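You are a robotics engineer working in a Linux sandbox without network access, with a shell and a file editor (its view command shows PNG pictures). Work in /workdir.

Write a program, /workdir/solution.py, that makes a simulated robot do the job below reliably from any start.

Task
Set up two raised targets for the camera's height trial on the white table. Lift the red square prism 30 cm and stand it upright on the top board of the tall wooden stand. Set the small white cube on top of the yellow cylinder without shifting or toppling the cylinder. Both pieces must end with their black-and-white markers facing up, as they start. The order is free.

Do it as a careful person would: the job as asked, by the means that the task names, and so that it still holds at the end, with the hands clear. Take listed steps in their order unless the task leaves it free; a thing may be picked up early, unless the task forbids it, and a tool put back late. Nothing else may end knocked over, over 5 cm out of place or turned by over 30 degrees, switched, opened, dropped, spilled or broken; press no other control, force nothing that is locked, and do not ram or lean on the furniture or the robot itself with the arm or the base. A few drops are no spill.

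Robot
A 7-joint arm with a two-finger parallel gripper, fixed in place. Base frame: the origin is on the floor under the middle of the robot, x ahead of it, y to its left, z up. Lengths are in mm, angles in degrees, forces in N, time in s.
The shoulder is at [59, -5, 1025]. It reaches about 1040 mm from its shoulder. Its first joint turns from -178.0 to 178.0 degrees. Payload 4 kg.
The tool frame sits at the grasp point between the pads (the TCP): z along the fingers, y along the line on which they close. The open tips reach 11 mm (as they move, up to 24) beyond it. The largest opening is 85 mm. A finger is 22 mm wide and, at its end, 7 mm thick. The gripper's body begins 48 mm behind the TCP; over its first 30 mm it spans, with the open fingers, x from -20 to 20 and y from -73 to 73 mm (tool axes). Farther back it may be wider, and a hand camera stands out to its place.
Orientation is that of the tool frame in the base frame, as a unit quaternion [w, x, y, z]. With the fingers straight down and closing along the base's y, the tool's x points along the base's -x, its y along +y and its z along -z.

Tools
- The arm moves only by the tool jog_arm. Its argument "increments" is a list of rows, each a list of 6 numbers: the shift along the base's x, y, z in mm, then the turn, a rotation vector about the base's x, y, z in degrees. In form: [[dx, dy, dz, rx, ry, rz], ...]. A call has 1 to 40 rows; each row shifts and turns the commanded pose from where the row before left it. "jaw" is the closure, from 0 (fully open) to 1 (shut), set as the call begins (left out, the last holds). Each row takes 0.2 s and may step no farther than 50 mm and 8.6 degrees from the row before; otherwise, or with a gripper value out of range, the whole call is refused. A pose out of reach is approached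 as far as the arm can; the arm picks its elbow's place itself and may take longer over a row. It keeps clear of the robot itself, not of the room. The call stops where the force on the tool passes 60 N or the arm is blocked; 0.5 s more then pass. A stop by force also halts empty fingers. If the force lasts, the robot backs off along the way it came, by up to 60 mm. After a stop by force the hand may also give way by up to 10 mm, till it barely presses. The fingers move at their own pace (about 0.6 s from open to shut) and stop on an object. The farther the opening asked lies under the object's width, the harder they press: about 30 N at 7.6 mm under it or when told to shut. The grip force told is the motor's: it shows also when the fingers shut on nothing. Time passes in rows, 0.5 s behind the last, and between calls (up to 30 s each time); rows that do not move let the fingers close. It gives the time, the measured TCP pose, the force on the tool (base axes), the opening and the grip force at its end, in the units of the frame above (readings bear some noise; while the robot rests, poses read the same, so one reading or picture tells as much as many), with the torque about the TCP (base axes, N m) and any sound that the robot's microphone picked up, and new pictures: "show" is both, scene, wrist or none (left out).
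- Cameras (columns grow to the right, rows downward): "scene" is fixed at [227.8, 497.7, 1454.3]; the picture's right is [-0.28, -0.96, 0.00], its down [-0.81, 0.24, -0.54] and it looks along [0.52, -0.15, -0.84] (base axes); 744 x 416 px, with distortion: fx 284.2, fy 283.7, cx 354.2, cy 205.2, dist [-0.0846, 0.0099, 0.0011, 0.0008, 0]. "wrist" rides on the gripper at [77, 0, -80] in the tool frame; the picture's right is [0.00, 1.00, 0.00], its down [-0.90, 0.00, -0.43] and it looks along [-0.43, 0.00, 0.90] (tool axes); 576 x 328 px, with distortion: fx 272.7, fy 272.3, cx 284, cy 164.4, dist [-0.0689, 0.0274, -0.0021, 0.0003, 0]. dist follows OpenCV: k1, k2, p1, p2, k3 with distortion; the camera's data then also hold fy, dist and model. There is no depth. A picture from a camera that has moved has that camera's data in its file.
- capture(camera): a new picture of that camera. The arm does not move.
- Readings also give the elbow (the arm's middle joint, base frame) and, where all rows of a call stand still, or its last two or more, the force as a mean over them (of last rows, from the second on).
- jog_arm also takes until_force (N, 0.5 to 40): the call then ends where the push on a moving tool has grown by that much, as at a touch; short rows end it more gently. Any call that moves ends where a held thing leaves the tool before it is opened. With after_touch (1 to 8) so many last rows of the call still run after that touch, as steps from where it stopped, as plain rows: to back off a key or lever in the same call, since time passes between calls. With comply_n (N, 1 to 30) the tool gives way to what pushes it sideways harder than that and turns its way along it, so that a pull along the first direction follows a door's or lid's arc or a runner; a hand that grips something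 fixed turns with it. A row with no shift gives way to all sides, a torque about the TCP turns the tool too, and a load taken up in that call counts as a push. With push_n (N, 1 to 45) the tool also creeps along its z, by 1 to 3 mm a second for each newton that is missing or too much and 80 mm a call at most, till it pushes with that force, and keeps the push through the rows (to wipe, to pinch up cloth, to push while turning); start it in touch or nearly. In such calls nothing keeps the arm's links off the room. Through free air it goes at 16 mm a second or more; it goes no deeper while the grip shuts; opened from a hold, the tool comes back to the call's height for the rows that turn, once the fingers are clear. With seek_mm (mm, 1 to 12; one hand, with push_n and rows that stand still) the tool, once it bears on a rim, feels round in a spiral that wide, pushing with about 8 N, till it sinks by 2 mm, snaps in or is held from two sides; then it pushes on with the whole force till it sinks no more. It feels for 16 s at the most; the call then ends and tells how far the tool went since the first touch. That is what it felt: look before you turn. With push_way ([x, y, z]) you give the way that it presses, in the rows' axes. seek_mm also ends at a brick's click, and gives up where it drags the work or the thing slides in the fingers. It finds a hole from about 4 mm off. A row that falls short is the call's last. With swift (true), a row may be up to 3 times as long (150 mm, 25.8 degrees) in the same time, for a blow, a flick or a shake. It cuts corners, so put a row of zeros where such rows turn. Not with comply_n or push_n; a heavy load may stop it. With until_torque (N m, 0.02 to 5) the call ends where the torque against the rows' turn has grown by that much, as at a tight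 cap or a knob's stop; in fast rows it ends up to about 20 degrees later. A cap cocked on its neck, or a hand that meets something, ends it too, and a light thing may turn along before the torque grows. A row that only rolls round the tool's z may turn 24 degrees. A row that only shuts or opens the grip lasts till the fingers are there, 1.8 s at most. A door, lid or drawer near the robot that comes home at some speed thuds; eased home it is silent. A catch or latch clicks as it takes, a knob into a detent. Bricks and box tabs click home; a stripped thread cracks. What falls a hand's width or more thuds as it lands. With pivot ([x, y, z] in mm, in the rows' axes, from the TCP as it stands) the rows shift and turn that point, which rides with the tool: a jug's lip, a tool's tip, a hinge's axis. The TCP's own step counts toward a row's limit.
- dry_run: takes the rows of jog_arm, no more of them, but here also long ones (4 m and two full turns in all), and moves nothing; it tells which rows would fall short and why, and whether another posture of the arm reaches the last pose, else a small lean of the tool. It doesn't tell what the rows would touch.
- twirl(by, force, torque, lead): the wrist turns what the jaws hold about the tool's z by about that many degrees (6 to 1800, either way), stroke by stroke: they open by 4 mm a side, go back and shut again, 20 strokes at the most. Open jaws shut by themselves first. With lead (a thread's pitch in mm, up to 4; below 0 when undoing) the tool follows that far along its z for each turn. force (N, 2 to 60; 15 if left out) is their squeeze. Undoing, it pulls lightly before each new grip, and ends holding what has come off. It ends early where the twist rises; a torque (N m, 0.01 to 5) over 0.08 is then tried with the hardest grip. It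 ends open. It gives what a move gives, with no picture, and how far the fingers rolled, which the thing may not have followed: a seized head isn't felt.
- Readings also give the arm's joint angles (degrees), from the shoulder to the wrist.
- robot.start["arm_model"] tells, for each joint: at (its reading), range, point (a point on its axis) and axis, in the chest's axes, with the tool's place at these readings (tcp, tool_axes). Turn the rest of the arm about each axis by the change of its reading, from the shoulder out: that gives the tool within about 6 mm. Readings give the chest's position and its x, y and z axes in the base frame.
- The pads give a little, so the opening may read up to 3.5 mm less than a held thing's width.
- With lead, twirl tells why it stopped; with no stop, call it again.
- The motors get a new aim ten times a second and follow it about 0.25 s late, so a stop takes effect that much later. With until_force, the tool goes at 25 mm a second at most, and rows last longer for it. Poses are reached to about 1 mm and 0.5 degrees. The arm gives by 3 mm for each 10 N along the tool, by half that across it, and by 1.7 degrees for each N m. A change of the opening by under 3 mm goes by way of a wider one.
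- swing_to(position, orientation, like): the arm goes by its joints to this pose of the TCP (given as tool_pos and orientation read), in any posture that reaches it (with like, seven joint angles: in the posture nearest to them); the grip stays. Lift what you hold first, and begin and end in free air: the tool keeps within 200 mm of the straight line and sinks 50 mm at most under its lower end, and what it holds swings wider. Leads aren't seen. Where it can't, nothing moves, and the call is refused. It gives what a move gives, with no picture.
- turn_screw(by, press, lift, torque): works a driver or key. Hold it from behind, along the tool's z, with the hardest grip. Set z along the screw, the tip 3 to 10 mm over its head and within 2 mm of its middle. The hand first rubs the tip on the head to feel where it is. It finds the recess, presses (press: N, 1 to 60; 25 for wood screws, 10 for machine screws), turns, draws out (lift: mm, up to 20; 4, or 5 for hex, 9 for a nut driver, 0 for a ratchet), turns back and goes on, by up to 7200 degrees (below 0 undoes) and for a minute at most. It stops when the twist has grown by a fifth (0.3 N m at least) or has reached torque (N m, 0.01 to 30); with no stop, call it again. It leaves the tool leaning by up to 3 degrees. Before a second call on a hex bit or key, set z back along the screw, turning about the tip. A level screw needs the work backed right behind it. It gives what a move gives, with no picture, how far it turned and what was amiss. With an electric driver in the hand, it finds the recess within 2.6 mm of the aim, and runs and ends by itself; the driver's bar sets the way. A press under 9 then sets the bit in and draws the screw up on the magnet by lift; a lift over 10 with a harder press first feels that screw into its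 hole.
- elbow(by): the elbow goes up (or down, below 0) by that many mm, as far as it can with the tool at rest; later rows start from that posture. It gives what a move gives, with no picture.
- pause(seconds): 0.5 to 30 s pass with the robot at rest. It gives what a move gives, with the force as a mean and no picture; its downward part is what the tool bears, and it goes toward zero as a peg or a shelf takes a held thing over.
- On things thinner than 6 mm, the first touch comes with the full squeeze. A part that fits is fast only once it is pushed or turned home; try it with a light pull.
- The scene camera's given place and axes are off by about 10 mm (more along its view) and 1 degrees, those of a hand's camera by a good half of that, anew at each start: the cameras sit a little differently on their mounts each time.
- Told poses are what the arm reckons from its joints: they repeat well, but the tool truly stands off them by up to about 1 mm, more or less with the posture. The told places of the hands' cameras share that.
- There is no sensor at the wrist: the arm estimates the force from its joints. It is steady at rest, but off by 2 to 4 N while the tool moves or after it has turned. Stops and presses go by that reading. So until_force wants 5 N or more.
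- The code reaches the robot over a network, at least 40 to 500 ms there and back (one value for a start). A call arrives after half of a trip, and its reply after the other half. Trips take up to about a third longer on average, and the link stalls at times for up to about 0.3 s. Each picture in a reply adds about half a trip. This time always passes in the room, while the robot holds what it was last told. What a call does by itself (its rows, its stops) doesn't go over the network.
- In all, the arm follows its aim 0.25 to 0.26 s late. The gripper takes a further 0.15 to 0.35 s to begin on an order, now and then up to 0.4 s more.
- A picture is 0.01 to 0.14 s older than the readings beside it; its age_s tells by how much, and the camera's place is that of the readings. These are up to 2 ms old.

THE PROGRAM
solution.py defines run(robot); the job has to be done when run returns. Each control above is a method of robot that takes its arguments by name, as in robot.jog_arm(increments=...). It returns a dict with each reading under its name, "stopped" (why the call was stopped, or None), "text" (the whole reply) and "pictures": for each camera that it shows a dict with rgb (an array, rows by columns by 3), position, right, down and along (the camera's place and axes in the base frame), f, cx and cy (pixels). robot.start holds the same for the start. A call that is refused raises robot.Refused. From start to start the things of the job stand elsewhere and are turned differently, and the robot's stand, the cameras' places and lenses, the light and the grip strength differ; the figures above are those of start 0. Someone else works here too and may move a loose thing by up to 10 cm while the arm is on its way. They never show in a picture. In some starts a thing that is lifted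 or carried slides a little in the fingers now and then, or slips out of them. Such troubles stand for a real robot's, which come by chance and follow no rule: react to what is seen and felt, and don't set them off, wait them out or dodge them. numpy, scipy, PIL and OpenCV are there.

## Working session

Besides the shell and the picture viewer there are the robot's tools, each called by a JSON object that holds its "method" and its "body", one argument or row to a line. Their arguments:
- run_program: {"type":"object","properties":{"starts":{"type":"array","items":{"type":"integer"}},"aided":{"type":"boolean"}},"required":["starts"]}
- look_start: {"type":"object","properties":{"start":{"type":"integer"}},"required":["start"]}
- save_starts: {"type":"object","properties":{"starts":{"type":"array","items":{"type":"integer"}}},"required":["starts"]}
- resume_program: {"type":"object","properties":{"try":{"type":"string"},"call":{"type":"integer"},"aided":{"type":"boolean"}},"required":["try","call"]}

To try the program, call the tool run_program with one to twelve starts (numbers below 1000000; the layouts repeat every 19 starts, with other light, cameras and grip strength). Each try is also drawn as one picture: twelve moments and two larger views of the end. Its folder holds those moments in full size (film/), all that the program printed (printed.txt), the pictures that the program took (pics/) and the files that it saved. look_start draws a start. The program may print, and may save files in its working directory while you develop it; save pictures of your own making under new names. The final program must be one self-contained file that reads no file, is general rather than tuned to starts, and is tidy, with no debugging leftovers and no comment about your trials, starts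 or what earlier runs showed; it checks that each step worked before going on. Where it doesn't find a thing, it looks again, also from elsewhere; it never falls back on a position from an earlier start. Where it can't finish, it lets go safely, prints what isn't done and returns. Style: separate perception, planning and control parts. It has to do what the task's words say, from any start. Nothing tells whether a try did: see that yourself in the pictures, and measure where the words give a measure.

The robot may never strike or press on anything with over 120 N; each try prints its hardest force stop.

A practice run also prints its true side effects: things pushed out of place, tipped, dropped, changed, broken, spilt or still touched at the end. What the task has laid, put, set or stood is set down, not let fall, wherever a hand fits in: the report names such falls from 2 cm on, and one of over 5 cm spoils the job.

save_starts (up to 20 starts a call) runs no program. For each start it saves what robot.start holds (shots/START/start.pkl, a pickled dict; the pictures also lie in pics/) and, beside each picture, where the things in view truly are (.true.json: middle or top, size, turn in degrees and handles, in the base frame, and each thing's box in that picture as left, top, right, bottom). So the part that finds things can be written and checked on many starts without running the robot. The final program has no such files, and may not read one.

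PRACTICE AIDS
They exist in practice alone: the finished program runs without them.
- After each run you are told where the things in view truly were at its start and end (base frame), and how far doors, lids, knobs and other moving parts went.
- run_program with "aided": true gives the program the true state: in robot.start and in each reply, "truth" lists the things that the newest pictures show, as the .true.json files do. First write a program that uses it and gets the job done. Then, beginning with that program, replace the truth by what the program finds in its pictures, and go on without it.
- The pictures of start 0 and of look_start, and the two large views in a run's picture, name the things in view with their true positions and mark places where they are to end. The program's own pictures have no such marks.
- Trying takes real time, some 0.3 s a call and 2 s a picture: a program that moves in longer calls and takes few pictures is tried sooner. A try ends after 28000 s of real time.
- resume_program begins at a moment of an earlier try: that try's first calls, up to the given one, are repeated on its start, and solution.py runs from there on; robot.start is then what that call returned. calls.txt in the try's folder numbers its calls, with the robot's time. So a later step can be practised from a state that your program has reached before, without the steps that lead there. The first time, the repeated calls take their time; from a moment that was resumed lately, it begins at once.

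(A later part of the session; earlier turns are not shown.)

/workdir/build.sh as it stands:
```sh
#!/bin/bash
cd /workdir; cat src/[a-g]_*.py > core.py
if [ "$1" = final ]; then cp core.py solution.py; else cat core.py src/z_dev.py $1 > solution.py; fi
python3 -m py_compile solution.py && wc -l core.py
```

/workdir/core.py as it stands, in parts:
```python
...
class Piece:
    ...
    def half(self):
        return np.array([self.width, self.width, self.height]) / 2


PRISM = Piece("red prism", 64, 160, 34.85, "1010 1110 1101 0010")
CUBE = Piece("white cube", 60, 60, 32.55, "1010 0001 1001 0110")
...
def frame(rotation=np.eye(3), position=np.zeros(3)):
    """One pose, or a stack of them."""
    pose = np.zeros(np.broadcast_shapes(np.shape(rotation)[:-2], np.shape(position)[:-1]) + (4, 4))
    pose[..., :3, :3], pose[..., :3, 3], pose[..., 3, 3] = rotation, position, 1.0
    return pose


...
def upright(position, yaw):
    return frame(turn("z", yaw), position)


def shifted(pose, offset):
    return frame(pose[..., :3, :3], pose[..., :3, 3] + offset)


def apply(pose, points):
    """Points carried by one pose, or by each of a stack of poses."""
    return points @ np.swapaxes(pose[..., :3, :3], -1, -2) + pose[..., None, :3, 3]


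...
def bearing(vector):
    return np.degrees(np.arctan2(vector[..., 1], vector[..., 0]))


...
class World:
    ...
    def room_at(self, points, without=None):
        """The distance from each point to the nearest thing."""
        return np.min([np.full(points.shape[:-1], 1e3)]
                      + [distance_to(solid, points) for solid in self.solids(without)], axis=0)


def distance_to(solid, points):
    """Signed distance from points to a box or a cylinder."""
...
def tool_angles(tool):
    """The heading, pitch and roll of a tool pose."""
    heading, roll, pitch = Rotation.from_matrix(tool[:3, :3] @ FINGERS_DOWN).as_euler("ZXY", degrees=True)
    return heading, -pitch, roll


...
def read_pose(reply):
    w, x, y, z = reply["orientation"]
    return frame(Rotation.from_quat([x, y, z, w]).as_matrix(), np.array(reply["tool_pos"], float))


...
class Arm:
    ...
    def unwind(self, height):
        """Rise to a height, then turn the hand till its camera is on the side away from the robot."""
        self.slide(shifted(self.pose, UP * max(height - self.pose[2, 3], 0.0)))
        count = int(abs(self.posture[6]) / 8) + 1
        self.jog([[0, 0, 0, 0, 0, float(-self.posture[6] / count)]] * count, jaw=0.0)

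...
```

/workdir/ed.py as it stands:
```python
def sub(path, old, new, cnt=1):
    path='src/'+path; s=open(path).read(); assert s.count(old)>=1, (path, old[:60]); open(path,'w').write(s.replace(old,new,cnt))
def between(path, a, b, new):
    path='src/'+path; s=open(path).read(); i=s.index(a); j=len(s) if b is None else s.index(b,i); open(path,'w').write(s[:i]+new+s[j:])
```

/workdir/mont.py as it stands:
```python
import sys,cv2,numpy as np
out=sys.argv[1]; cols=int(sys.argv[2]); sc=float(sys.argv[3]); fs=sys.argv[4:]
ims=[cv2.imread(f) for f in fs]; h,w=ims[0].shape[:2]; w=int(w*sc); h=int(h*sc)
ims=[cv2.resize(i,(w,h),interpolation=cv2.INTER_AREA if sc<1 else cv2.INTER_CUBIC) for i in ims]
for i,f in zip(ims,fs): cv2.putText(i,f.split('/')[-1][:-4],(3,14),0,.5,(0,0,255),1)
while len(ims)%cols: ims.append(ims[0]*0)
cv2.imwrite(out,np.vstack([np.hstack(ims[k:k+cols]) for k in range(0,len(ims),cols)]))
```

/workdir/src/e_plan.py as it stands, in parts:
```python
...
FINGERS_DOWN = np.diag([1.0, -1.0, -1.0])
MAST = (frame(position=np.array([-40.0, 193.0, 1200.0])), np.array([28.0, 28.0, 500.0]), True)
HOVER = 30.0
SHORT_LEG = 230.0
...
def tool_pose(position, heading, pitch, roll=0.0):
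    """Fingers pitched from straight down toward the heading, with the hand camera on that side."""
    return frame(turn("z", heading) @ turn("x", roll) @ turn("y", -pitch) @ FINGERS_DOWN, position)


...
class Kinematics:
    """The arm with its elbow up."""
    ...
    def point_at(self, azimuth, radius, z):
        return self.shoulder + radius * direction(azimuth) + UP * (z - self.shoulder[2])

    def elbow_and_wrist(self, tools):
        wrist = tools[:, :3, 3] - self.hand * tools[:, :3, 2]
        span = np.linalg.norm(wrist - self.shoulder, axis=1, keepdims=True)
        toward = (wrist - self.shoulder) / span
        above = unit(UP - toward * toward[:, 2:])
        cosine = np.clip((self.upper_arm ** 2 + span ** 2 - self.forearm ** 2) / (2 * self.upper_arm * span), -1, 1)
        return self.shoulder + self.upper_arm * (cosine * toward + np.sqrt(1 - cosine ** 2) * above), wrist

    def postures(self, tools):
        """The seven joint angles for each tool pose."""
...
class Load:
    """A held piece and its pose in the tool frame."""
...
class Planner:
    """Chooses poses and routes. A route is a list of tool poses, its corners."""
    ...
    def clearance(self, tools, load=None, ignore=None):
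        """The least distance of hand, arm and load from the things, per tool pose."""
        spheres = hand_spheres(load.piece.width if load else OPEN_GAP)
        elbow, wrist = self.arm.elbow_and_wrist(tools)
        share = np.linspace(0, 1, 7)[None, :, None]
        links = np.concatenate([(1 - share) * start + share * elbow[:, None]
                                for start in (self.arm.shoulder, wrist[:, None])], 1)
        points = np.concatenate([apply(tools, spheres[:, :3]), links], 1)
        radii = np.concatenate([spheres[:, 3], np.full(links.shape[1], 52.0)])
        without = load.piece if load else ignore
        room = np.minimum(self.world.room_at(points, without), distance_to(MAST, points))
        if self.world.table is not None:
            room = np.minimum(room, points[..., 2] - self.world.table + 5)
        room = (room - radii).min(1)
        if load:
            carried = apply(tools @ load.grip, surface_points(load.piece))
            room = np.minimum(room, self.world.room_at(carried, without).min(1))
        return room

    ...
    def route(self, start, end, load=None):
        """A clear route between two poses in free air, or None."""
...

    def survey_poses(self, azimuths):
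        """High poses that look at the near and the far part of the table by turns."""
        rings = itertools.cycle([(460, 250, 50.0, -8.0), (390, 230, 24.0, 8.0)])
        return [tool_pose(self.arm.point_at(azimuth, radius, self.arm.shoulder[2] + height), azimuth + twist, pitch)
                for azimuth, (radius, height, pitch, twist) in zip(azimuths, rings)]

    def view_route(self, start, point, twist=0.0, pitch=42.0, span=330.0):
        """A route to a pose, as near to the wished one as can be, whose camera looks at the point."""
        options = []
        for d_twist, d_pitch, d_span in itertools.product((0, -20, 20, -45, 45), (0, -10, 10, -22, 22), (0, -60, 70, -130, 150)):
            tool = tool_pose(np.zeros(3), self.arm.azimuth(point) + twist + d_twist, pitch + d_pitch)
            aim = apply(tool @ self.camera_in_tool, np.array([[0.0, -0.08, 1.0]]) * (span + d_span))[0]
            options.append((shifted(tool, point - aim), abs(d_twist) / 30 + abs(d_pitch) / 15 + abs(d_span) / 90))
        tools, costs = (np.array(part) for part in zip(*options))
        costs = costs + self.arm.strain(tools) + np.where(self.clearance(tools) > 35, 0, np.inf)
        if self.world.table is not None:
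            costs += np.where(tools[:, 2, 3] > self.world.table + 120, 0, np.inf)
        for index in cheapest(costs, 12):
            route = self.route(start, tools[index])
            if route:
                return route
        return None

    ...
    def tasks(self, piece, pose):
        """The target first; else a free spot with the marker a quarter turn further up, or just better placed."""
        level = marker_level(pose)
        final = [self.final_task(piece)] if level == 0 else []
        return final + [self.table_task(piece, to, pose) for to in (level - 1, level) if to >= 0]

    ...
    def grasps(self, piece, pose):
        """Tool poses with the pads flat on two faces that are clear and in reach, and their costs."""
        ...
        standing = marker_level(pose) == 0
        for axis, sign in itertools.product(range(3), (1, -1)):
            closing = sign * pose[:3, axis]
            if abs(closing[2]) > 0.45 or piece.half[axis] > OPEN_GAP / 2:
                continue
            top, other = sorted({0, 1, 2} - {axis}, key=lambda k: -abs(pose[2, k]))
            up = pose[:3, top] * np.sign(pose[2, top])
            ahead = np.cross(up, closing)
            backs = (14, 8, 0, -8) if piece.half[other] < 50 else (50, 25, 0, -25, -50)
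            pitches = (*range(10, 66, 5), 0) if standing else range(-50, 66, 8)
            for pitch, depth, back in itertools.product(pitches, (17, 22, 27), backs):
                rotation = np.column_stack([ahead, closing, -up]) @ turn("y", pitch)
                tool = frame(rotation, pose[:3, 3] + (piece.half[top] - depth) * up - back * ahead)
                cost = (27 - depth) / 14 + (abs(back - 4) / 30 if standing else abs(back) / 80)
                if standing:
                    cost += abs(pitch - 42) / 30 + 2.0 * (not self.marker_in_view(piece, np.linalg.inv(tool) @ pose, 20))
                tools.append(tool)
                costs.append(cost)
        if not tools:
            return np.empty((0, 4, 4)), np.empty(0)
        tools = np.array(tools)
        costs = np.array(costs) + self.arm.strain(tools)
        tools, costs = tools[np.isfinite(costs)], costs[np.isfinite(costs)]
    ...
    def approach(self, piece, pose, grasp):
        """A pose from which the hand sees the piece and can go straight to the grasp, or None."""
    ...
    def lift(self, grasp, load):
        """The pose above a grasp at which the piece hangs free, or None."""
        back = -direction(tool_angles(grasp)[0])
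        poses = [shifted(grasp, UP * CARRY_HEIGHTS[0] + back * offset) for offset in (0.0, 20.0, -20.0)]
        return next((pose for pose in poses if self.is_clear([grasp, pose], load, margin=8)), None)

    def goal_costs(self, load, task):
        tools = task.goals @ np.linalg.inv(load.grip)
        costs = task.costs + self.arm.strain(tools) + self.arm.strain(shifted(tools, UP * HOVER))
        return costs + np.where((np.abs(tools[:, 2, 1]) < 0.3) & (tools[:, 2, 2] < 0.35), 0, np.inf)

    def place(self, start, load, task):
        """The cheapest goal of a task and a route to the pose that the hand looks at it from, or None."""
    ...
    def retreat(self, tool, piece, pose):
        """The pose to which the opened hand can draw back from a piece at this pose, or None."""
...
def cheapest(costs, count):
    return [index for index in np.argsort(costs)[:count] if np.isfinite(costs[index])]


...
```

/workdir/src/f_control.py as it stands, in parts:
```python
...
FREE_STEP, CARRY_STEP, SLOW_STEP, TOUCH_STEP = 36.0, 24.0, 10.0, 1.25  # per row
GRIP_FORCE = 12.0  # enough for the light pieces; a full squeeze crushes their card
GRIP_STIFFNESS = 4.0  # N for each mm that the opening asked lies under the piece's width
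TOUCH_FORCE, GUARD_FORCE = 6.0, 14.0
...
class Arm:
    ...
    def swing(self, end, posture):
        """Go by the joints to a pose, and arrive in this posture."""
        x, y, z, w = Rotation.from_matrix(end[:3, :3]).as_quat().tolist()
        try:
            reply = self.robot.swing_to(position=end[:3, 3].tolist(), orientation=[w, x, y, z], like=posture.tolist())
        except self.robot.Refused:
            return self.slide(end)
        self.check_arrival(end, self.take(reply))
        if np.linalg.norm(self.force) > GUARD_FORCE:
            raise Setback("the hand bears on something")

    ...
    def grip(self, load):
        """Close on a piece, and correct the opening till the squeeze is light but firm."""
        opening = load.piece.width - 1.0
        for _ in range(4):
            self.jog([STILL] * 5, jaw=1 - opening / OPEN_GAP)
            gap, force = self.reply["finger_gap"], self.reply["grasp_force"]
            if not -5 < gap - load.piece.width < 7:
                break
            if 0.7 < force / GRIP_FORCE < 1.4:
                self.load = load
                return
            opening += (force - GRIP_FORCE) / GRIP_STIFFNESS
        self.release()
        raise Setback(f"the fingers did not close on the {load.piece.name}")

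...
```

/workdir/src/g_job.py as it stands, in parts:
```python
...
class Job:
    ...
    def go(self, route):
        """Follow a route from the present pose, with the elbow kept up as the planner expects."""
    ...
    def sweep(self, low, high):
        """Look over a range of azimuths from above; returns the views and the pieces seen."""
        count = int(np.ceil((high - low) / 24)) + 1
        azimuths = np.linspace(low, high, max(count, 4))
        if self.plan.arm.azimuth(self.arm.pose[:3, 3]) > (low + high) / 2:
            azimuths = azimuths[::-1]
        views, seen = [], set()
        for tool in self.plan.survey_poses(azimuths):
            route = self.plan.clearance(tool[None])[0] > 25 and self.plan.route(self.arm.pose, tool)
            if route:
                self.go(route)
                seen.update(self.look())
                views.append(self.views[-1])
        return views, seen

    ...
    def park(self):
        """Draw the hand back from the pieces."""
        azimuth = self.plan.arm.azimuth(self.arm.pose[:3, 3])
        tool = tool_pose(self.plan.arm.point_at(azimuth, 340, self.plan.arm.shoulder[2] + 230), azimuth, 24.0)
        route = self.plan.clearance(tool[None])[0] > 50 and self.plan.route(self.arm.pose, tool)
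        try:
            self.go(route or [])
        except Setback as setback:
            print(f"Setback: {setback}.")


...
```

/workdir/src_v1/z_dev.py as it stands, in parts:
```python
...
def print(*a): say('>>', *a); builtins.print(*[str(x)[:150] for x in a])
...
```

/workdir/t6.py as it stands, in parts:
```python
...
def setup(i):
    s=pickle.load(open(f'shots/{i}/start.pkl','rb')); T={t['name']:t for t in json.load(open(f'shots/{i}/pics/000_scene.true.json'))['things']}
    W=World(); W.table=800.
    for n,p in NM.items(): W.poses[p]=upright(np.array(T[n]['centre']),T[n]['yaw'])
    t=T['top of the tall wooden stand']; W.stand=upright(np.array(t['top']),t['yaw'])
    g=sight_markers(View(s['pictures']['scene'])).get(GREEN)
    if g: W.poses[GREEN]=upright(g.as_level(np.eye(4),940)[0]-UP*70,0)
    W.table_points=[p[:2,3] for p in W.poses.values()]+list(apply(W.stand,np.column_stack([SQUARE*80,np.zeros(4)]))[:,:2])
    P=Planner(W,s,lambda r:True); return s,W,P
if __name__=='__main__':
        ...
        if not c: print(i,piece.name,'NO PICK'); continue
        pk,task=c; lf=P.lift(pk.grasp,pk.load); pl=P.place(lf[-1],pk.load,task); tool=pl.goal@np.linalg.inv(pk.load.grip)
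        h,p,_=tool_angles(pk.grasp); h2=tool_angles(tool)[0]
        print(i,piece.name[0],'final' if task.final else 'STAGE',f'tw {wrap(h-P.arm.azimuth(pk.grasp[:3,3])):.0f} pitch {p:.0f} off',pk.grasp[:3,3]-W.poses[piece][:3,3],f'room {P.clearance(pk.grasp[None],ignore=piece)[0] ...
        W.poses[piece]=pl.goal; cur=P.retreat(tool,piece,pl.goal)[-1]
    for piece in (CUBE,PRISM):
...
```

View /tmp/a.png

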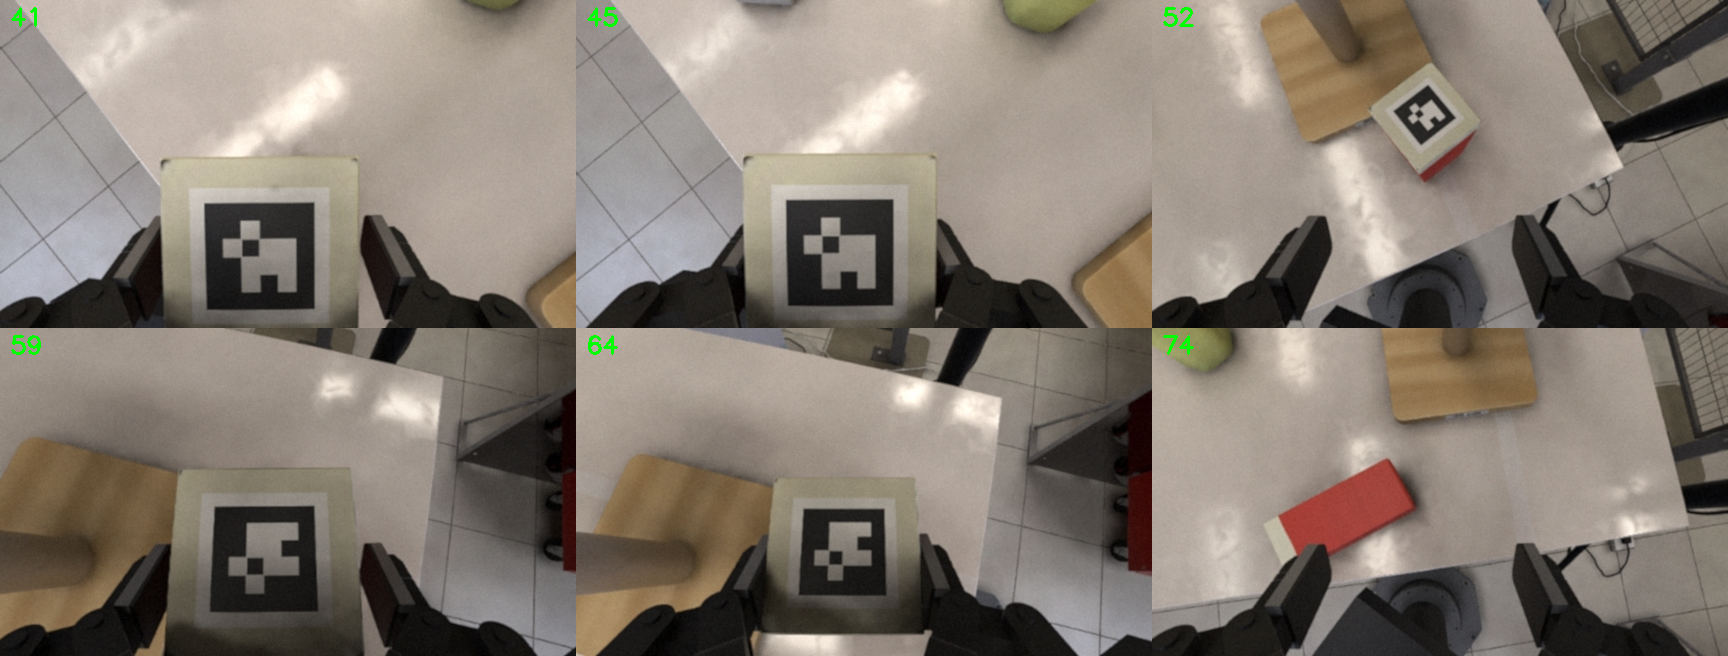

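```bash
cd /workdir && cat > gg.py <<'E'
import pickle,sys,numpy as np
from core import *
np.set_printoptions(suppress=True,precision=1,linewidth=200)
for d in sys.argv[1:]:
    L=pickle.load(open(d+'/log.pkl','rb')); T={}; was=False; 
    for n,(name,k,r) in enumerate(L):
        for t in r.get('truth',[]): T[t['name']]=t
        if 'finger_gap' not in r: continue
        now=r['finger_gap']<75
        if now and not was:
            tool=read_pose(r); 
            nm=min(('red square prism','white marker cube'),key=lambda q:np.linalg.norm(np.array(T[q]['centre'])-tool[:3,3]) if q in T else 1e9); t=T[nm]; pc=PRISM if 'red' in nm else CUBE
            h,p,_=tool_angles(tool); half=np.array([80,32,32]) if pc is PRISM and t['tilt']>45 else pc.half
            pose=upright(np.array(t['centre']),h); g=np.linalg.inv(tool)@pose
            xs=np.linspace(-1,1,81); pts=np.array([[a*half[0],0,half[2]] for a in xs]+[[s*half[0],0,a*half[2]] for a in xs for s in(-1,1)]); q=apply(g,pts)
            loc=np.linalg.inv(pose)@tool
            m=n
            while L[m+1][1].get('jaw',0)>0: m+=1
            print(d[5:],n,nm[0],'pitch',round(p),'depth',round(half[2]-loc[2,3]),'back',round(-loc[0,3]),'y',round(g[1,3],1),'dyaw',round((t['yaw']-h+45)%90-45),'behind',[round(-q[np.abs(q[:,0])<w,2].min()) for w in (3,11,20)],'gap',r['finger_gap'],r['grasp_force'],'->',L[m][2]['finger_gap'],L[m][2]['grasp_force'],'Fz',r['wrist_force'][2], r.get('heard',''))
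        was=now
E
python3 gg.py runs/004* runs/007*; grep -o '"size": \[[^]]*\]' shots/2/pics/000_scene.true.json
```

```text
004_start0 23 r pitch 45 depth 24 back 8 y 0.4 dyaw 0 behind [34, 34, 34] gap 60.1 26.6 -> 60.1 26.6 Fz 3.0 
004_start0 36 r pitch 40 depth 25 back 15 y 0.5 dyaw 0 behind [30, 30, 30] gap 58.8 29.1 -> 58.8 29.1 Fz 2.5 
004_start0 65 r pitch -16 depth 31 back -1 y 0.3 dyaw 1 behind [33, 35, 38] gap 64.7 28.5 -> 64.7 28.5 Fz 0.8 
004_start0 308 r pitch 40 depth 24 back 15 y 0.8 dyaw 0 behind [30, 30, 30] gap 58.4 30.2 -> 58.4 30.2 Fz 0.5 
004_start0 329 w pitch 45 depth 25 back 10 y 0.6 dyaw 0 behind [31, 32, 32] gap 58.4 28.8 -> 58.4 28.8 Fz 1.3 
004_start1 20 r pitch 30 depth 18 back -8 y 0.4 dyaw 0 behind [22, 26, 32] gap 59.6 31.8 -> 59.6 31.8 Fz 1.4 
004_start1 40 r pitch 40 depth 26 back 9 y 0.1 dyaw 0 behind [35, 35, 35] gap 58.4 32.8 -> 58.4 32.8 Fz 1.9 
004_start1 61 w pitch 40 depth 26 back 10 y 0.0 dyaw 0 behind [33, 33, 33] gap 57.6 34.8 -> 57.6 34.8 Fz 0.7 
004_start2 22 r pitch 40 depth 28 back 10 y -0.6 dyaw 0 behind [35, 35, 35] gap 58.3 35.2 -> 58.3 35.2 Fz 4.6 crack
004_start4 23 r pitch 40 depth 22 back 8 y -0.5 dyaw 0 behind [30, 32, 32] gap 56.8 27.7 -> 56.8 27.7 Fz 1.5 crack
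007_start0 32 r pitch 45 depth 25 back 8 y 0.8 dyaw 0 behind [35, 35, 35] gap 63.6 0.6 -> 62.8 8.6 Fz -0.5 
007_start0 68 w pitch 45 depth 24 back 9 y 1.1 dyaw 0 behind [32, 32, 32] gap 60.1 1.8 -> 59.5 8.8 Fz -1.6 
007_start2 42 r pitch 25 depth 28 back 7 y 0.3 dyaw 0 behind [33, 36, 36] gap 69.1 22.5 -> 69.7 14.8 Fz 6.3 
007_start2 60 r pitch 40 depth 27 back 8 y 0.1 dyaw 0 behind [36, 36, 36] gap 63.7 1.6 -> 62.4 14.1 Fz 0.2 
007_start2 114 r pitch -18 depth 30 back 1 y -0.1 dyaw 0 behind [33, 35, 38] gap 68.3 20.8 -> 68.9 11.4 Fz 4.1 
007_start2 170 w pitch 40 depth 26 back 6 y -0.2 dyaw -2 behind [36, 36, 36] gap 59.9 3.0 -> 59.7 8.5 Fz 0.8 
007_start2 229 r pitch -18 depth 30 back 1 y -0.2 dyaw 40 behind [32, 35, 38] gap 68.3 20.7 -> 68.9 14.8 Fz 4.4 
007_start2 273 r pitch -15 depth 31 back 0 y -0.7 dyaw 1 behind [32, 35, 37] gap 67.5 17.3 -> 67.5 11.3 Fz 2.3 
007_start2 316 r pitch -18 depth 31 back 1 y -0.4 dyaw 0 behind [33, 36, 39] gap 69.1 24.5 -> 69.7 12.1 Fz 2.8 
007_start2 357 r pitch -18 depth 30 back 1 y 0.0 dyaw -1 behind [32, 35, 38] gap 68.9 20.5 -> 68.9 14.9 Fz 2.3 
007_start2 399 r pitch 40 depth 26 back 8 y -0.4 dyaw -1 behind [36, 36, 36] gap 63.7 1.0 -> 62.9 9.7 Fz -0.6 
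007_start4 34 r pitch 40 depth 24 back 8 y -0.4 dyaw 0 behind [34, 34, 34] gap 63.6 1.3 -> 62.7 10.0 Fz -1.1 
007_start4 69 w pitch 50 depth 23 back 7 y -0.5 dyaw 1 behind [32, 32, 32] gap 60.0 2.1 -> 59.2 12.9 Fz 2.8 
"size": [64.0, 64.0, 160.0]
"size": [130.0, 130.0]
"size": [60.0, 60.0, 60.0]
"size": [87.0, 81.0, 192.0]
"size": [200.0, 200.0, 300.0]
```

```bash
cd /workdir && sed -n 18,23p runs/007_start2/calls.txt; cat > d3.py <<'E'
def DEV(robot):
    K = Kinematics(robot.start)
    def sw(az, r, z, tw, pitch):
        T = tool_pose(K.point_at(az, r, z), az + tw, pitch); x, y, z_, w = Rotation.from_matrix(T[:3, :3]).as_quat().tolist()
        q = K.postures(T[None])[0]; e, wr = K.elbow_and_wrist(T[None])
        try:
            rr = robot.swing_to(position=T[:3, 3].tolist(), orientation=[w, x, y, z_], like=q.tolist()); print('ok', az, r, z, wr[0].round(), np.round(np.array(rr['joint angles']) - q))
        except robot.Refused as ex: print('NO', az, r, z, wr[0].round(), e[0].round(), str(ex)[:200])
    sw(80, 417, 1265, 1, 37)
    for az in (70, 76, 82, 88, 94): sw(az, 460, 1275, 0, 50)
    for az in (70, 76, 82, 88, 94, 100): sw(az, 390, 1255, 0, 24)
    for az in (70, 76, 82, 88, 94, 100, 106): sw(az, 500, 1050, 0, 35)
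E
./build.sh d3.py; python3 mont.py /tmp/a.png 2 0.6 runs/007_start2/film/0[01]*.png; ls runs/007_start2/film
```

```text
18 33.9 s capture
19 36.1 s swing_to
20 38.0 s jog_arm
21 42.0 s jog_arm
22 42.3 s capture
23 45.2 s elbow
1622 core.py
00_0s.png
01_32s.png
02_57s.png
03_96s.png
04_142s.png
05_202s.png
06_264s.png
07_377s.png
08_522s.png
09_679s.png
10_755s.png
11_839s.png
```

{"method": "resume_program", "body": {
  "try": "007_start2",
  "call": 19
}}

```text
start 2: the program ran to its end; ended at 52 s after 19 calls; force stops 0; side effects: none; picture: runs/008_start2/film.png
truly, at the start (base frame, mm): red square prism middle [156.0, 379.0, 880.0], turned -173.0 degrees; top of the tall wooden stand top [540.0, 309.0, 1100.0], turned -45.0 degrees; white marker cube middle [40.0, 597.0, 830.0], turned 3.0 degrees; yellow cylinder middle [331.0, 615.0, 896.0], turned -130.0 degrees; upper clamp knob middle [696.0, -146.0, 1109.0], turned to 0.0 degrees (shut 0.0, open 180.0); tall wooden stand middle [540.0, 309.0, 950.0], turned -45.0 degrees
truly, at the end (base frame, mm): red square prism middle [156.0, 379.0, 880.0], turned -173.0 degrees; top of the tall wooden stand top [540.0, 309.0, 1100.0], turned -45.0 degrees; white marker cube middle [40.0, 597.0, 830.0], turned 3.0 degrees; yellow cylinder middle [331.0, 615.0, 896.0], turned -130.0 degrees; green octagonal prism middle [129.0, 719.0, 870.0], turned -45.0 degrees
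truly, parts that move: upper clamp knob turns from 0 (shut) to 180 (open) degrees: 0 at the start, 0 to 0 on the way, 0 at the end
NO 80 417 1265 [ 103.  227. 1512.] [  46.  -74. 1439.] it found no way there; nothing moved
ok 70 460 1275 [ 136.  209. 1474.] [-2.  0. -1. -0. -2.  0.  2.]
ok 76 460 1275 [ 114.  216. 1474.] [-0.  0.  0. -0. -0.  0.  0.]
ok 82 460 1275 [  91.  221. 1474.] [ 0.  0.  0. -0.  0.  0. -0.]
ok 88 460 1275 [  68.  223. 1474.] [-4.  0. -2. -0. -2.  0.  2.]
NO 94 460 1275 [  44.  222. 1474.] [  66.  -89. 1436.] it found no way there; nothing moved
NO 70 390 1255 [ 150.  248. 1538.] [  48.  -34. 1444.] it found no way there; nothing moved
NO 76 390 1255 [ 124.  256. 1538.] [  51.  -35. 1444.] it found no way there; nothing moved
NO 82 390 1255 [  97.  262. 1538.] [  55.  -36. 1444.] it found no way there; nothing moved
NO 88 390 1255 [  69.  264. 1538.] [  59.  -36. 1444.] it found no way there; nothing moved
NO 94 390 1255 [  42.  263. 1538.] [  63.  -36. 1444.] it found no way there; nothing moved
NO 100 390 1255 [  14.  260. 1538.] [  66.  -36. 1444.] it found no way there; nothing moved
ok 70 500 1050 [ 170.  303. 1304.] [ 3. -0.  3.  0. -1. -0.  1.]
ok 76 500 1050 [ 138.  313. 1304.] [ 0.  0.  0.  0.  0. -0. -1.]
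ok 82 500 1050 [ 105.  319. 1304.] [-3.  0. -3.  0.  1. -0. -1.]
ok 88 500 1050 [  71.  322. 1304.] [-0.  0.  0.  0. -0. -0.  1.]
ok 94 500 1050 [  38.  322. 1304.] [-3.  0. -3.  0.  1. -0. -1.]
ok 100 500 1050 [   4.  318. 1304.] [-6.  0. -7. -0.  2.  0. -2.]
NO 106 500 1050 [ -29.  310. 1304.] [  49.   39. 1444.] it found no way there; nothing moved
cpu 1
```

View /workdir/runs/007_start2/film.png

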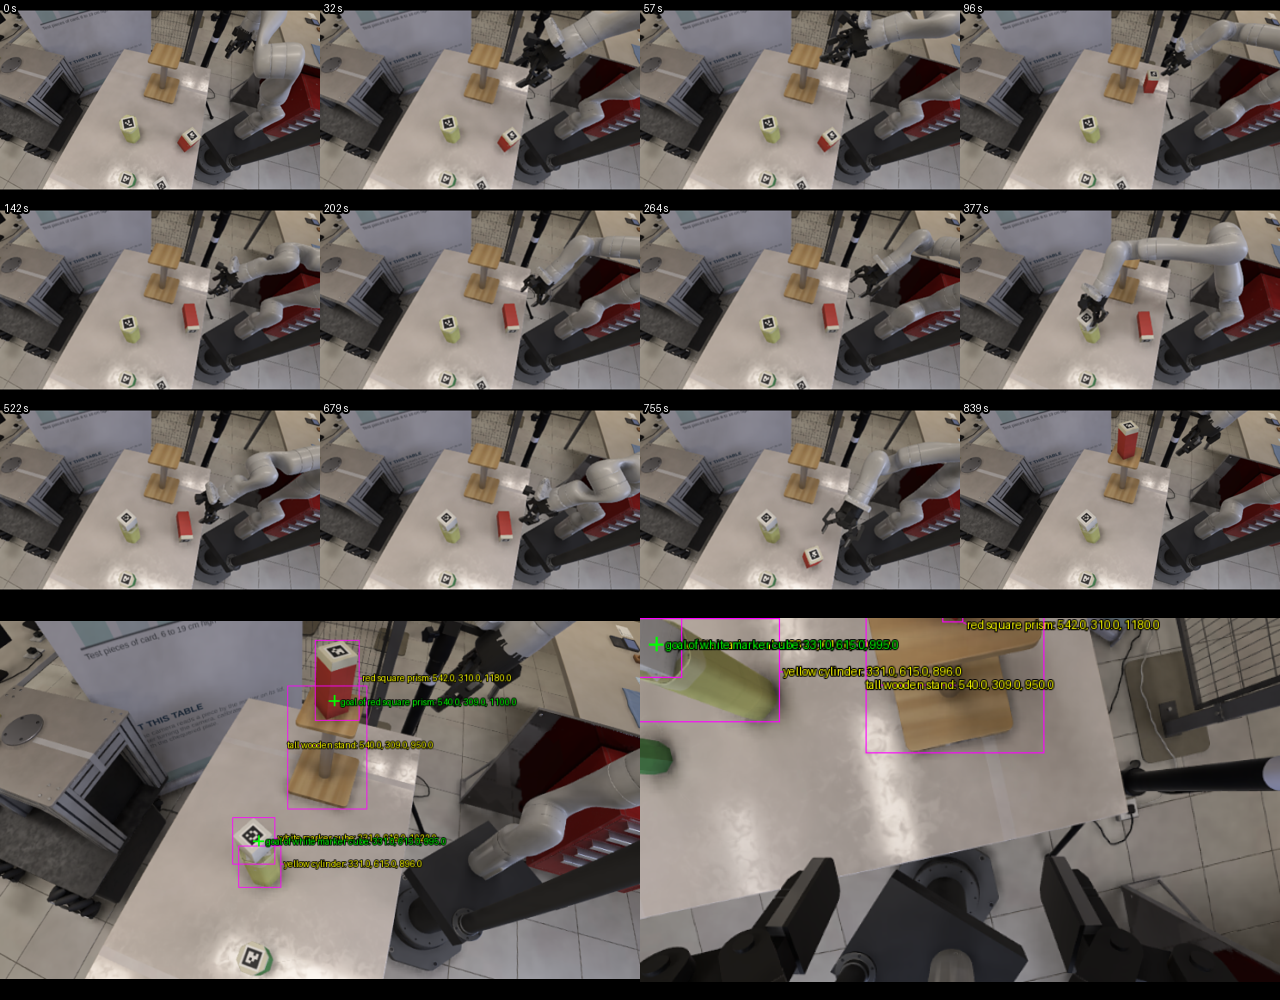

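```bash
cd /workdir && cat > d3.py <<'E'
def DEV(robot):
    J = Job(robot); K = J.plan.arm; J.arm.unwind(1200)
    def pose(az, r, z): return tool_pose(K.point_at(az, r + 309 * np.sin(np.radians(50)), z - 309 * np.cos(np.radians(50))), az, 50)
    def sw(T):
        x, y, z_, w = Rotation.from_matrix(T[:3, :3]).as_quat().tolist(); q = K.postures(T[None])[0]
        try:
            rr = robot.swing_to(position=T[:3, 3].tolist(), orientation=[w, x, y, z_], like=q.tolist()); return np.abs(np.array(rr['joint angles']) - q).max() < 12
        except robot.Refused as ex: return False
    J.go([0, pose(20, 200, 1420)])
    for r in (170, 230, 290, 350, 420):
        out = []
        for az in (40, 55, 68, 80, 92):
            top = None
            for z in range(1420, 1680, 25):
                if not sw(pose(az, r, z)): break
                top = z
            sw(pose(az, r, 1420)); out.append((az, top))
        print(r, out)
E
./build.sh d3.py
```

```text
1622 core.py
```

{"method": "run_program", "body": {
  "starts": [2,14],
  "aided": true
}}

```text
start 2: the program ran to its end; ended at 346 s after 229 calls; force stops 0; side effects: none; picture: runs/009_start2/film.png
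truly, at the start (base frame, mm): red square prism middle [156.0, 379.0, 880.0], turned -173.0 degrees; top of the tall wooden stand top [540.0, 309.0, 1100.0], turned -45.0 degrees; white marker cube middle [40.0, 597.0, 830.0], turned 3.0 degrees; yellow cylinder middle [331.0, 615.0, 896.0], turned -130.0 degrees; upper clamp knob middle [696.0, -146.0, 1109.0], turned to 0.0 degrees (shut 0.0, open 180.0); tall wooden stand middle [540.0, 309.0, 950.0], turned -45.0 degrees
truly, at the end (base frame, mm): red square prism middle [156.0, 379.0, 880.0], turned -173.0 degrees; top of the tall wooden stand top [540.0, 309.0, 1100.0], turned -45.0 degrees; white marker cube middle [40.0, 597.0, 830.0], turned 3.0 degrees; yellow cylinder middle [331.0, 615.0, 896.0], turned -130.0 degrees; green octagonal prism middle [129.0, 719.0, 870.0], turned -45.0 degrees
truly, parts that move: upper clamp knob turns from 0 (shut) to 180 (open) degrees: 0 at the start, 0 to 0 on the way, 0 at the end
170 [(40, 1670), (55, 1670), (68, 1670), (80, 1470), (92, 1445)]
230 [(40, 1670), (55, 1620), (68, 1520), (80, 1495), (92, 1470)]
290 [(40, 1670), (55, 1670), (68, 1520), (80, 1470), (92, 1420)]
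350 [(40, 1670), (55, 1670), (68, 1670), (80, 1470), (92, None)]
420 [(40, 1620), (55, 1620), (68, 1620), (80, 1620), (92, 1520)]
cpu 2

start 14: the program ran to its end; ended at 311 s after 226 calls; force stops 0; side effects: none; picture: runs/009_start14/film.png
truly, at the start (base frame, mm): red square prism middle [367.0, -101.0, 880.0], turned 21.0 degrees; top of the tall wooden stand top [348.0, -461.0, 1100.0], turned -135.0 degrees; white marker cube middle [701.0, 76.0, 830.0], turned -89.0 degrees; yellow cylinder middle [656.0, -313.0, 896.0], turned 120.0 degrees
truly, at the end (base frame, mm): red square prism middle [367.0, -101.0, 880.0], turned 21.0 degrees; top of the tall wooden stand top [348.0, -461.0, 1100.0], turned -135.0 degrees; white marker cube middle [701.0, 76.0, 830.0], turned -89.0 degrees; yellow cylinder middle [656.0, -313.0, 896.0], turned 120.0 degrees
170 [(40, 1670), (55, 1670), (68, 1495), (80, 1470), (92, 1445)]
230 [(40, 1670), (55, 1670), (68, 1670), (80, 1520), (92, 1445)]
290 [(40, 1670), (55, 1670), (68, None), (80, 1495), (92, 1445)]
350 [(40, 1670), (55, 1670), (68, 1670), (80, 1495), (92, 1420)]
420 [(40, 1620), (55, 1620), (68, 1620), (80, 1620), (92, 1470)]
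cpu 2
```

```bash
cd /workdir && python3 - <<'E'
from ed import *
sub('e_plan.py','''MAST = (frame(position=np.array([-40.0, 193.0, 1200.0])), np.array([28.0, 28.0, 500.0]), True)
''','''MAST = [(frame(position=np.array([-40.0, 193.0, 1200.0])), np.array([28.0, 28.0, 500.0]), True),
        (frame(position=np.array([25.0, 275.0, 1620.0])), np.array([90.0, 115.0, 130.0]), False)]  # post and head
KNUCKLES = np.array([[x, 0.0, -30.0] for x in range(-22, 23, 2)])  # a piece that reaches here blocks the fingers
''')
sub('e_plan.py','room = np.minimum(self.world.room_at(points, without), distance_to(MAST, points))','room = np.min([self.world.room_at(points, without), *(distance_to(part, points) for part in MAST)], axis=0)')
between('e_plan.py','    def survey_poses','    def view_route','''    def survey_poses(self, azimuths):
        """High poses that look at the near and the far part of the table by turns, clear of the mast."""
        rings, poses = itertools.cycle([(460, 250, 50.0, -8.0), (390, 230, 24.0, 8.0)]), []
        for azimuth, (radius, height, pitch, twist) in zip(azimuths, rings):
            z = self.arm.shoulder[2] + height
            tools = np.array([tool_pose(self.arm.point_at(azimuth - aside, radius, z), azimuth + twist, pitch)
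                              for aside in (0, 10, 20, 30)])
            poses += list(tools[self.clearance(tools) > 25][:1])
        return poses

''')
sub('g_job.py','route = self.plan.clearance(tool[None])[0] > 25 and self.plan.route(self.arm.pose, tool)','route = self.plan.route(self.arm.pose, tool)')
sub('e_plan.py','backs = (14, 8, 0, -8) if','backs = (18, 14, 8, 0, -8) if')
sub('e_plan.py','itertools.product(pitches, (17, 22, 27), backs)','itertools.product(pitches, (15, 19, 23), backs)')
sub('e_plan.py','''                cost = (27 - depth) / 14 + (abs(back - 4) / 30 if standing else abs(back) / 80)
''','''                if distance_to((pose, piece.half, False), apply(tool, KNUCKLES)).min() < 0:
                    continue
                cost = (23 - depth) / 14 + (abs(back - 8) / 30 if standing else abs(back) / 80)
''')
sub('f_control.py','GRIP_FORCE = 12.0','GRIP_FORCE = 14.0')
sub('f_control.py','opening = load.piece.width - 1.0','opening = load.piece.width - 1.0 - GRIP_FORCE / GRIP_STIFFNESS')
sub('f_control.py','if not -5 < gap - load.piece.width < 7:','if not -7 < gap - load.piece.width < 2.5:')
sub('f_control.py','if 0.7 < force / GRIP_FORCE < 1.4:','if 0.7 < force / GRIP_FORCE < 1.3:')
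sub('f_control.py','np.linalg.norm(self.force) > GUARD_FORCE:','np.linalg.norm(self.force) > 1.5 * GUARD_FORCE:')
sub('g_job.py','''        azimuth = self.plan.arm.azimuth(self.arm.pose[:3, 3])
        tool = tool_pose(self.plan.arm.point_at(azimuth, 340''','''        azimuth = min(self.plan.arm.azimuth(self.arm.pose[:3, 3]), 40.0)
        tool = tool_pose(self.plan.arm.point_at(azimuth, 340''')
s=open('t6.py').read()
s=s.replace("Planner(W,s,lambda r:True)","Planner(W,s)").replace("pk,task=c; lf=P.lift(pk.grasp,pk.load); pl=P.place(lf[-1],pk.load,task)","pk,task=c; pk.grasp=W.poses[piece]@np.linalg.inv(pk.load.grip); pl=P.place(shifted(pk.grasp,pk.lift),pk.load,task)").replace("P.retreat(tool,piece,pl.goal)[-1]","P.retreat(tool,piece,pl.goal)")
open('t6.py','w').write(s)
E
./build.sh; nproc; (for i in 0 1 2 3; do python3 t6.py $(seq $i 4 18) > /tmp/t6_$i.txt 2>&1 & done; wait); sort -n /tmp/t6_?.txt
```

```text
1630 core.py
2
0 r final tw 68 pitch 40 off [  8. -12.  57.] room 68 vis True tw2 19 2 2 [ 977.  977. 1267.] 4.0s
0 w final tw -37 pitch 40 off [-12.  -7.   7.] room 28 vis True tw2 -27 4 2 [ 877.  877.  877. 1059.] 3.3s
1 red prism NO PICK
1 w final tw 44 pitch 40 off [  7. -12.   7.] room 28 vis True tw2 15 2 2 [ 877.  877.  877. 1059.] 7.5s
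2 r final tw 22 pitch 25 off [  2. -14.  57.] room 70 vis True tw2 18 2 2 [ 977.  977. 1267.] 4.1s
2 w final tw 92 pitch 40 off [14.  1.  7.] room 25 vis True tw2 45 3 2 [ 877.  987.  987.  987. 1059.] 8.6s
3 r final tw -87 pitch 40 off [-9. 10. 57.] room 63 vis True tw2 -33 2 2 [ 977.  977. 1267.] 4.1s
3 w final tw 49 pitch 35 off [  9. -11.   7.] room 28 vis True tw2 30 3 2 [ 877.  877. 1059.] 9.3s
4 r final tw 33 pitch 40 off [  4. -14.  57.] room 45 vis True tw2 11 2 2 [ 977.  977. 1267.] 5.4s
4 w final tw 27 pitch 35 off [ 1. -8. 11.] room 19 vis True tw2 4 3 2 [ 881.  991.  991.  991. 1063.] 55.8s
5 r final tw 33 pitch 40 off [ -3. -14.  57.] room 32 vis True tw2 47 2 2 [ 977.  977.  977. 1267.] 7.1s
5 w final tw 83 pitch 40 off [14. -4.  7.] room 27 vis True tw2 34 3 2 [ 877.  877.  877. 1059.] 8.7s
6 r final tw 88 pitch 40 off [  1. -14.  57.] room 42 vis True tw2 38 2 2 [ 977.  977. 1267.] 3.0s
6 w final tw -67 pitch 40 off [-14.   3.   7.] room 28 vis True tw2 -26 3 3 [ 877.  877. 1059.] 5.1s
7 r final tw 86 pitch 40 off [  7. -12.  57.] room 128 vis True tw2 44 2 2 [ 977.  977. 1267.] 4.9s
7 w final tw 108 pitch 40 off [14. -0.  7.] room 28 vis True tw2 35 3 2 [ 877.  877.  877. 1059.] 8.6s
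8 r final tw -37 pitch 40 off [-14.   0.  57.] room 33 vis True tw2 -14 2 2 [ 977.  977. 1267.] 3.6s
8 w final tw -8 pitch 30 off [ -3. -14.   7.] room 29 vis True tw2 21 2 2 [ 877.  927.  927.  927. 1059.] 2.0s
9 r final tw -73 pitch 40 off [-7. 12. 57.] room 63 vis True tw2 -52 2 2 [ 977.  977. 1267.] 8.9s
9 w final tw -83 pitch 40 off [-13.   6.   7.] room 28 vis True tw2 -42 2 2 [ 877.  877. 1059.] 5.0s
10 r final tw 45 pitch 40 off [  3. -14.  57.] room 77 vis True tw2 27 2 2 [ 977.  977. 1267.] 6.0s
10 w final tw 119 pitch 30 off [18.  3.  7.] room 26 vis True tw2 4 3 2 [ 877.  877.  877. 1059.] 4.5s
11 r final tw 87 pitch 40 off [  4. -13.  57.] room 110 vis True tw2 48 2 2 [ 977.  977. 1267.] 4.4s
11 w final tw 95 pitch 40 off [14. -1.  7.] room 28 vis True tw2 36 3 2 [ 877.  927.  927.  927. 1059.] 9.4s
12 r final tw -69 pitch 40 off [-14.   2.  57.] room 26 vis True tw2 -28 2 2 [ 977.  977.  977. 1267.] 3.7s
12 w final tw 84 pitch 40 off [13. -5.  7.] room 28 vis True tw2 26 3 2 [ 877.  877.  877. 1059.] 3.9s
13 r final tw 40 pitch 40 off [  3. -14.  57.] room 60 vis True tw2 34 2 2 [ 977.  977. 1267.] 5.9s
13 w final tw 76 pitch 40 off [13. -4.  7.] room 28 vis True tw2 20 3 2 [ 877.  877. 1059.] 7.1s
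14 r final tw -52 pitch 20 off [-3.  7. 57.] room 114 vis True tw2 -12 2 2 [ 977.  977. 1267.] 4.1s
14 w final tw -97 pitch 35 off [-0. 14.  7.] room 28 vis True tw2 -63 3 2 [ 877.  877.  877. 1059.] 8.7s
15 r final tw 33 pitch 35 off [ -2. -14.  57.] room 70 vis True tw2 31 2 2 [ 977.  977. 1267.] 5.3s
15 w final tw 48 pitch 35 off [  9. -11.   7.] room 28 vis True tw2 8 3 2 [ 877.  877. 1059.] 12.4s
16 r final tw -98 pitch 40 off [-8. 11. 57.] room 80 vis True tw2 -36 2 2 [ 977.  977. 1267.] 3.3s
16 w final tw 53 pitch 35 off [11. -9.  7.] room 28 vis True tw2 27 3 2 [ 877.  927.  927.  927. 1059.] 3.7s
17 r final tw 71 pitch 40 off [10. -9. 57.] room 73 vis True tw2 28 2 2 [ 977.  977. 1267.] 2.4s
17 w final tw 103 pitch 40 off [14.  4.  7.] room 28 vis True tw2 29 3 2 [ 877.  877.  877. 1059.] 5.5s
18 r final tw 93 pitch 40 off [13. -4. 57.] room 65 vis True tw2 28 2 2 [ 977.  977.  977. 1267.] 5.9s
18 w final tw 44 pitch 35 off [  5. -13.   7.] room 28 vis True tw2 30 3 2 [ 877.  877. 1059.] 10.3s
```

```bash
cd /workdir && cat > t10.py <<'E'
from t6 import *
i=int(sys.argv[1]); piece=PRISM if sys.argv[2]=='r' else CUBE
s,W,P=setup(i); cur=P.survey_poses([50])[0]
print({p.name:(q[:3,3],round(float(bearing(q[:3,0])))) for p,q in W.poses.items()},W.stand[:3,3])
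pose=W.poses[piece]; cur=P.view_route(cur,pose[:3,3])[-1]
g,c=P.grasps(piece,pose); print(len(g))
for task in P.tasks(piece,pose):
  tot=c+[np.min(P.goal_costs(Load(piece,np.linalg.inv(x)@pose),task)) for x in g]
  for k in cheapest(tot,12):
    x=g[k]; load=Load(piece,np.linalg.inv(x)@pose); rd=P.approach(piece,pose,x); rt=rd is not None and P.route(cur,rd); lf=P.lift(x,load)
    print(task.final,np.round(tool_angles(x)),x[:3,3]-pose[:3,3],P.arm.postures(x[None])[0],round(tot[k],1),P.clearance(x[None],ignore=piece).round(),rd is not None,bool(rt),lf is not None, lf is not None and bool(P.place(lf,load,task)))
E
python3 t10.py 1 r; python3 -m cProfile -s cumtime t6.py 4 | head -40 | cut -c1-130
```

```text
{'red prism': (array([481., 624., 880.]), -172), 'white cube': (array([210., 729., 830.]), -58), 'yellow cylinder': (array([388., 702., 896.]), 7), 'green prism': (array([139., 836., 870.]), 0)} [ 537.  453. 1100.]
9
False [ 8. 20.  0.] [ 8.  1. 61.] [ 62.  64.   0.  22.  16.  82. -55.] 10.5 [15.] True False True True
False [ 8. 20.  0.] [ 8.  1. 65.] [ 62.  64.   0.  21.  16.  83. -54.] 10.8 [16.] True False False False
False [ 8. 25.  0.] [ 8.  1. 65.] [ 64.  60.   0.  33.  21.  74. -59.] 10.8 [11.] True False True True
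False [98. 15.  0.] [ 1. -8. 61.] [ 51.  64.   0.  21. -11.  85.  47.] 11.2 [3.] True False True True
False [98. 15.  0.] [ 1. -8. 65.] [ 51.  64.   0.  20. -11.  86.  47.] 11.3 [4.] True False False False
False [ 8. 20.  0.] [ 0.  0. 61.] [ 63.  62.   0.  26.  16.  80. -56.] 11.6 [8.] True False False False
False [ 8. 20.  0.] [ 0.  0. 65.] [ 63.  62.   0.  25.  16.  81. -55.] 11.7 [9.] True False False False
False [ 8. 25.  0.] [ 0.  0. 65.] [ 64.  58.   0.  35.  22.  73. -60.] 12.4 [4.] True False True True
False [98. 20.  0.] [-1.  8. 65.] [ 51.  61.   0.  27. -15.  78.  49.] 13.6 [3.] True False True True
4 r final tw 33 pitch 40 off [  4. -14.  57.] room 45 vis True tw2 11 2 2 [ 977.  977. 1267.] 3.5s
4 w final tw 27 pitch 35 off [ 1. -8. 11.] room 19 vis True tw2 4 3 2 [ 881.  991.  991.  991. 1063.] 27.7s
         6266382 function calls (6250171 primitive calls) in 33.971 seconds

   Ordered by: cumulative time

   ncalls  tottime  percall  cumtime  percall filename:lineno(function)
    516/1    0.022    0.000   33.992   33.992 {built-in method builtins.exec}
        1    0.002    0.002   33.992   33.992 t6.py:1(<module>)
        4    0.003    0.001   28.227    7.057 core.py:1060(place)
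       22    0.011    0.000   27.428    1.247 core.py:1096(carry)
     1036    0.227    0.000   26.038    0.025 core.py:878(is_clear)
       12    0.014    0.001   21.220    1.768 core.py:891(route)
        2    0.008    0.004   16.701    8.350 core.py:1029(pick)
     3457    1.079    0.000   12.931    0.004 core.py:846(trace)
      718    0.254    0.000   10.760    0.015 core.py:827(clearance)
     9894    3.108    0.000    9.374    0.001 core.py:676(distance_to)
     1366    0.080    0.000    8.246    0.006 core.py:670(room_at)
    57941    0.987    0.000    7.235    0.000 core.py:702(tool_pose)
   128086    6.275    0.000    6.275    0.000 {method 'reduce' of 'numpy.ufunc' objects}
   176611    3.720    0.000    4.995    0.000 core.py:73(turn)
       71    0.011    0.000    4.552    0.064 __init__.py:1(<module>)
     2562    0.151    0.000    3.946    0.002 core.py:761(postures)
    10546    0.041    0.000    3.932    0.000 {method 'max' of 'numpy.ndarray' objects}
    10548    0.022    0.000    3.891    0.000 _methods.py:41(_amax)
     1910    0.139    0.000    3.868    0.002 core.py:774(strain)
     8460    1.301    0.000    3.518    0.000 core.py:707(tool_angles)
     6914    0.091    0.000    3.473    0.001 core.py:848(coordinates)
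    57867    1.033    0.000    3.102    0.000 _linalg.py:2623(norm)
    20669    0.778    0.000    2.573    0.000 numeric.py:1556(cross)
    12810    0.202    0.000    1.926    0.000 core.py:763(angle)
    628/3    0.012    0.000    1.814    0.605 <frozen importlib._bootstrap>:1349(_find_and_load)
    626/3    0.014    0.000    1.814    0.605 <frozen importlib._bootstrap>:1304(_find_and_load_unlocked)
    599/3    0.005    0.000    1.809    0.603 <frozen importlib._bootstrap>:911(_load_unlocked)
    489/3    0.003    0.000    1.809    0.603 <frozen importlib._bootstrap_external>:1017(exec_module)
   1471/7    0.012    0.000    1.807    0.258 <frozen importlib._bootstrap>:480(_call_with_frames_removed)
      434    0.037    0.000    1.739    0.004 core.py:1055(goal_costs)
    66106    0.709    0.000    1.651    0.000 core.py:66(frame)
        2    0.002    0.001    1.641    0.820 core.py:1(<module>)
     2154    0.008    0.000    1.619    0.001 core.py:837(<genexpr>)
```

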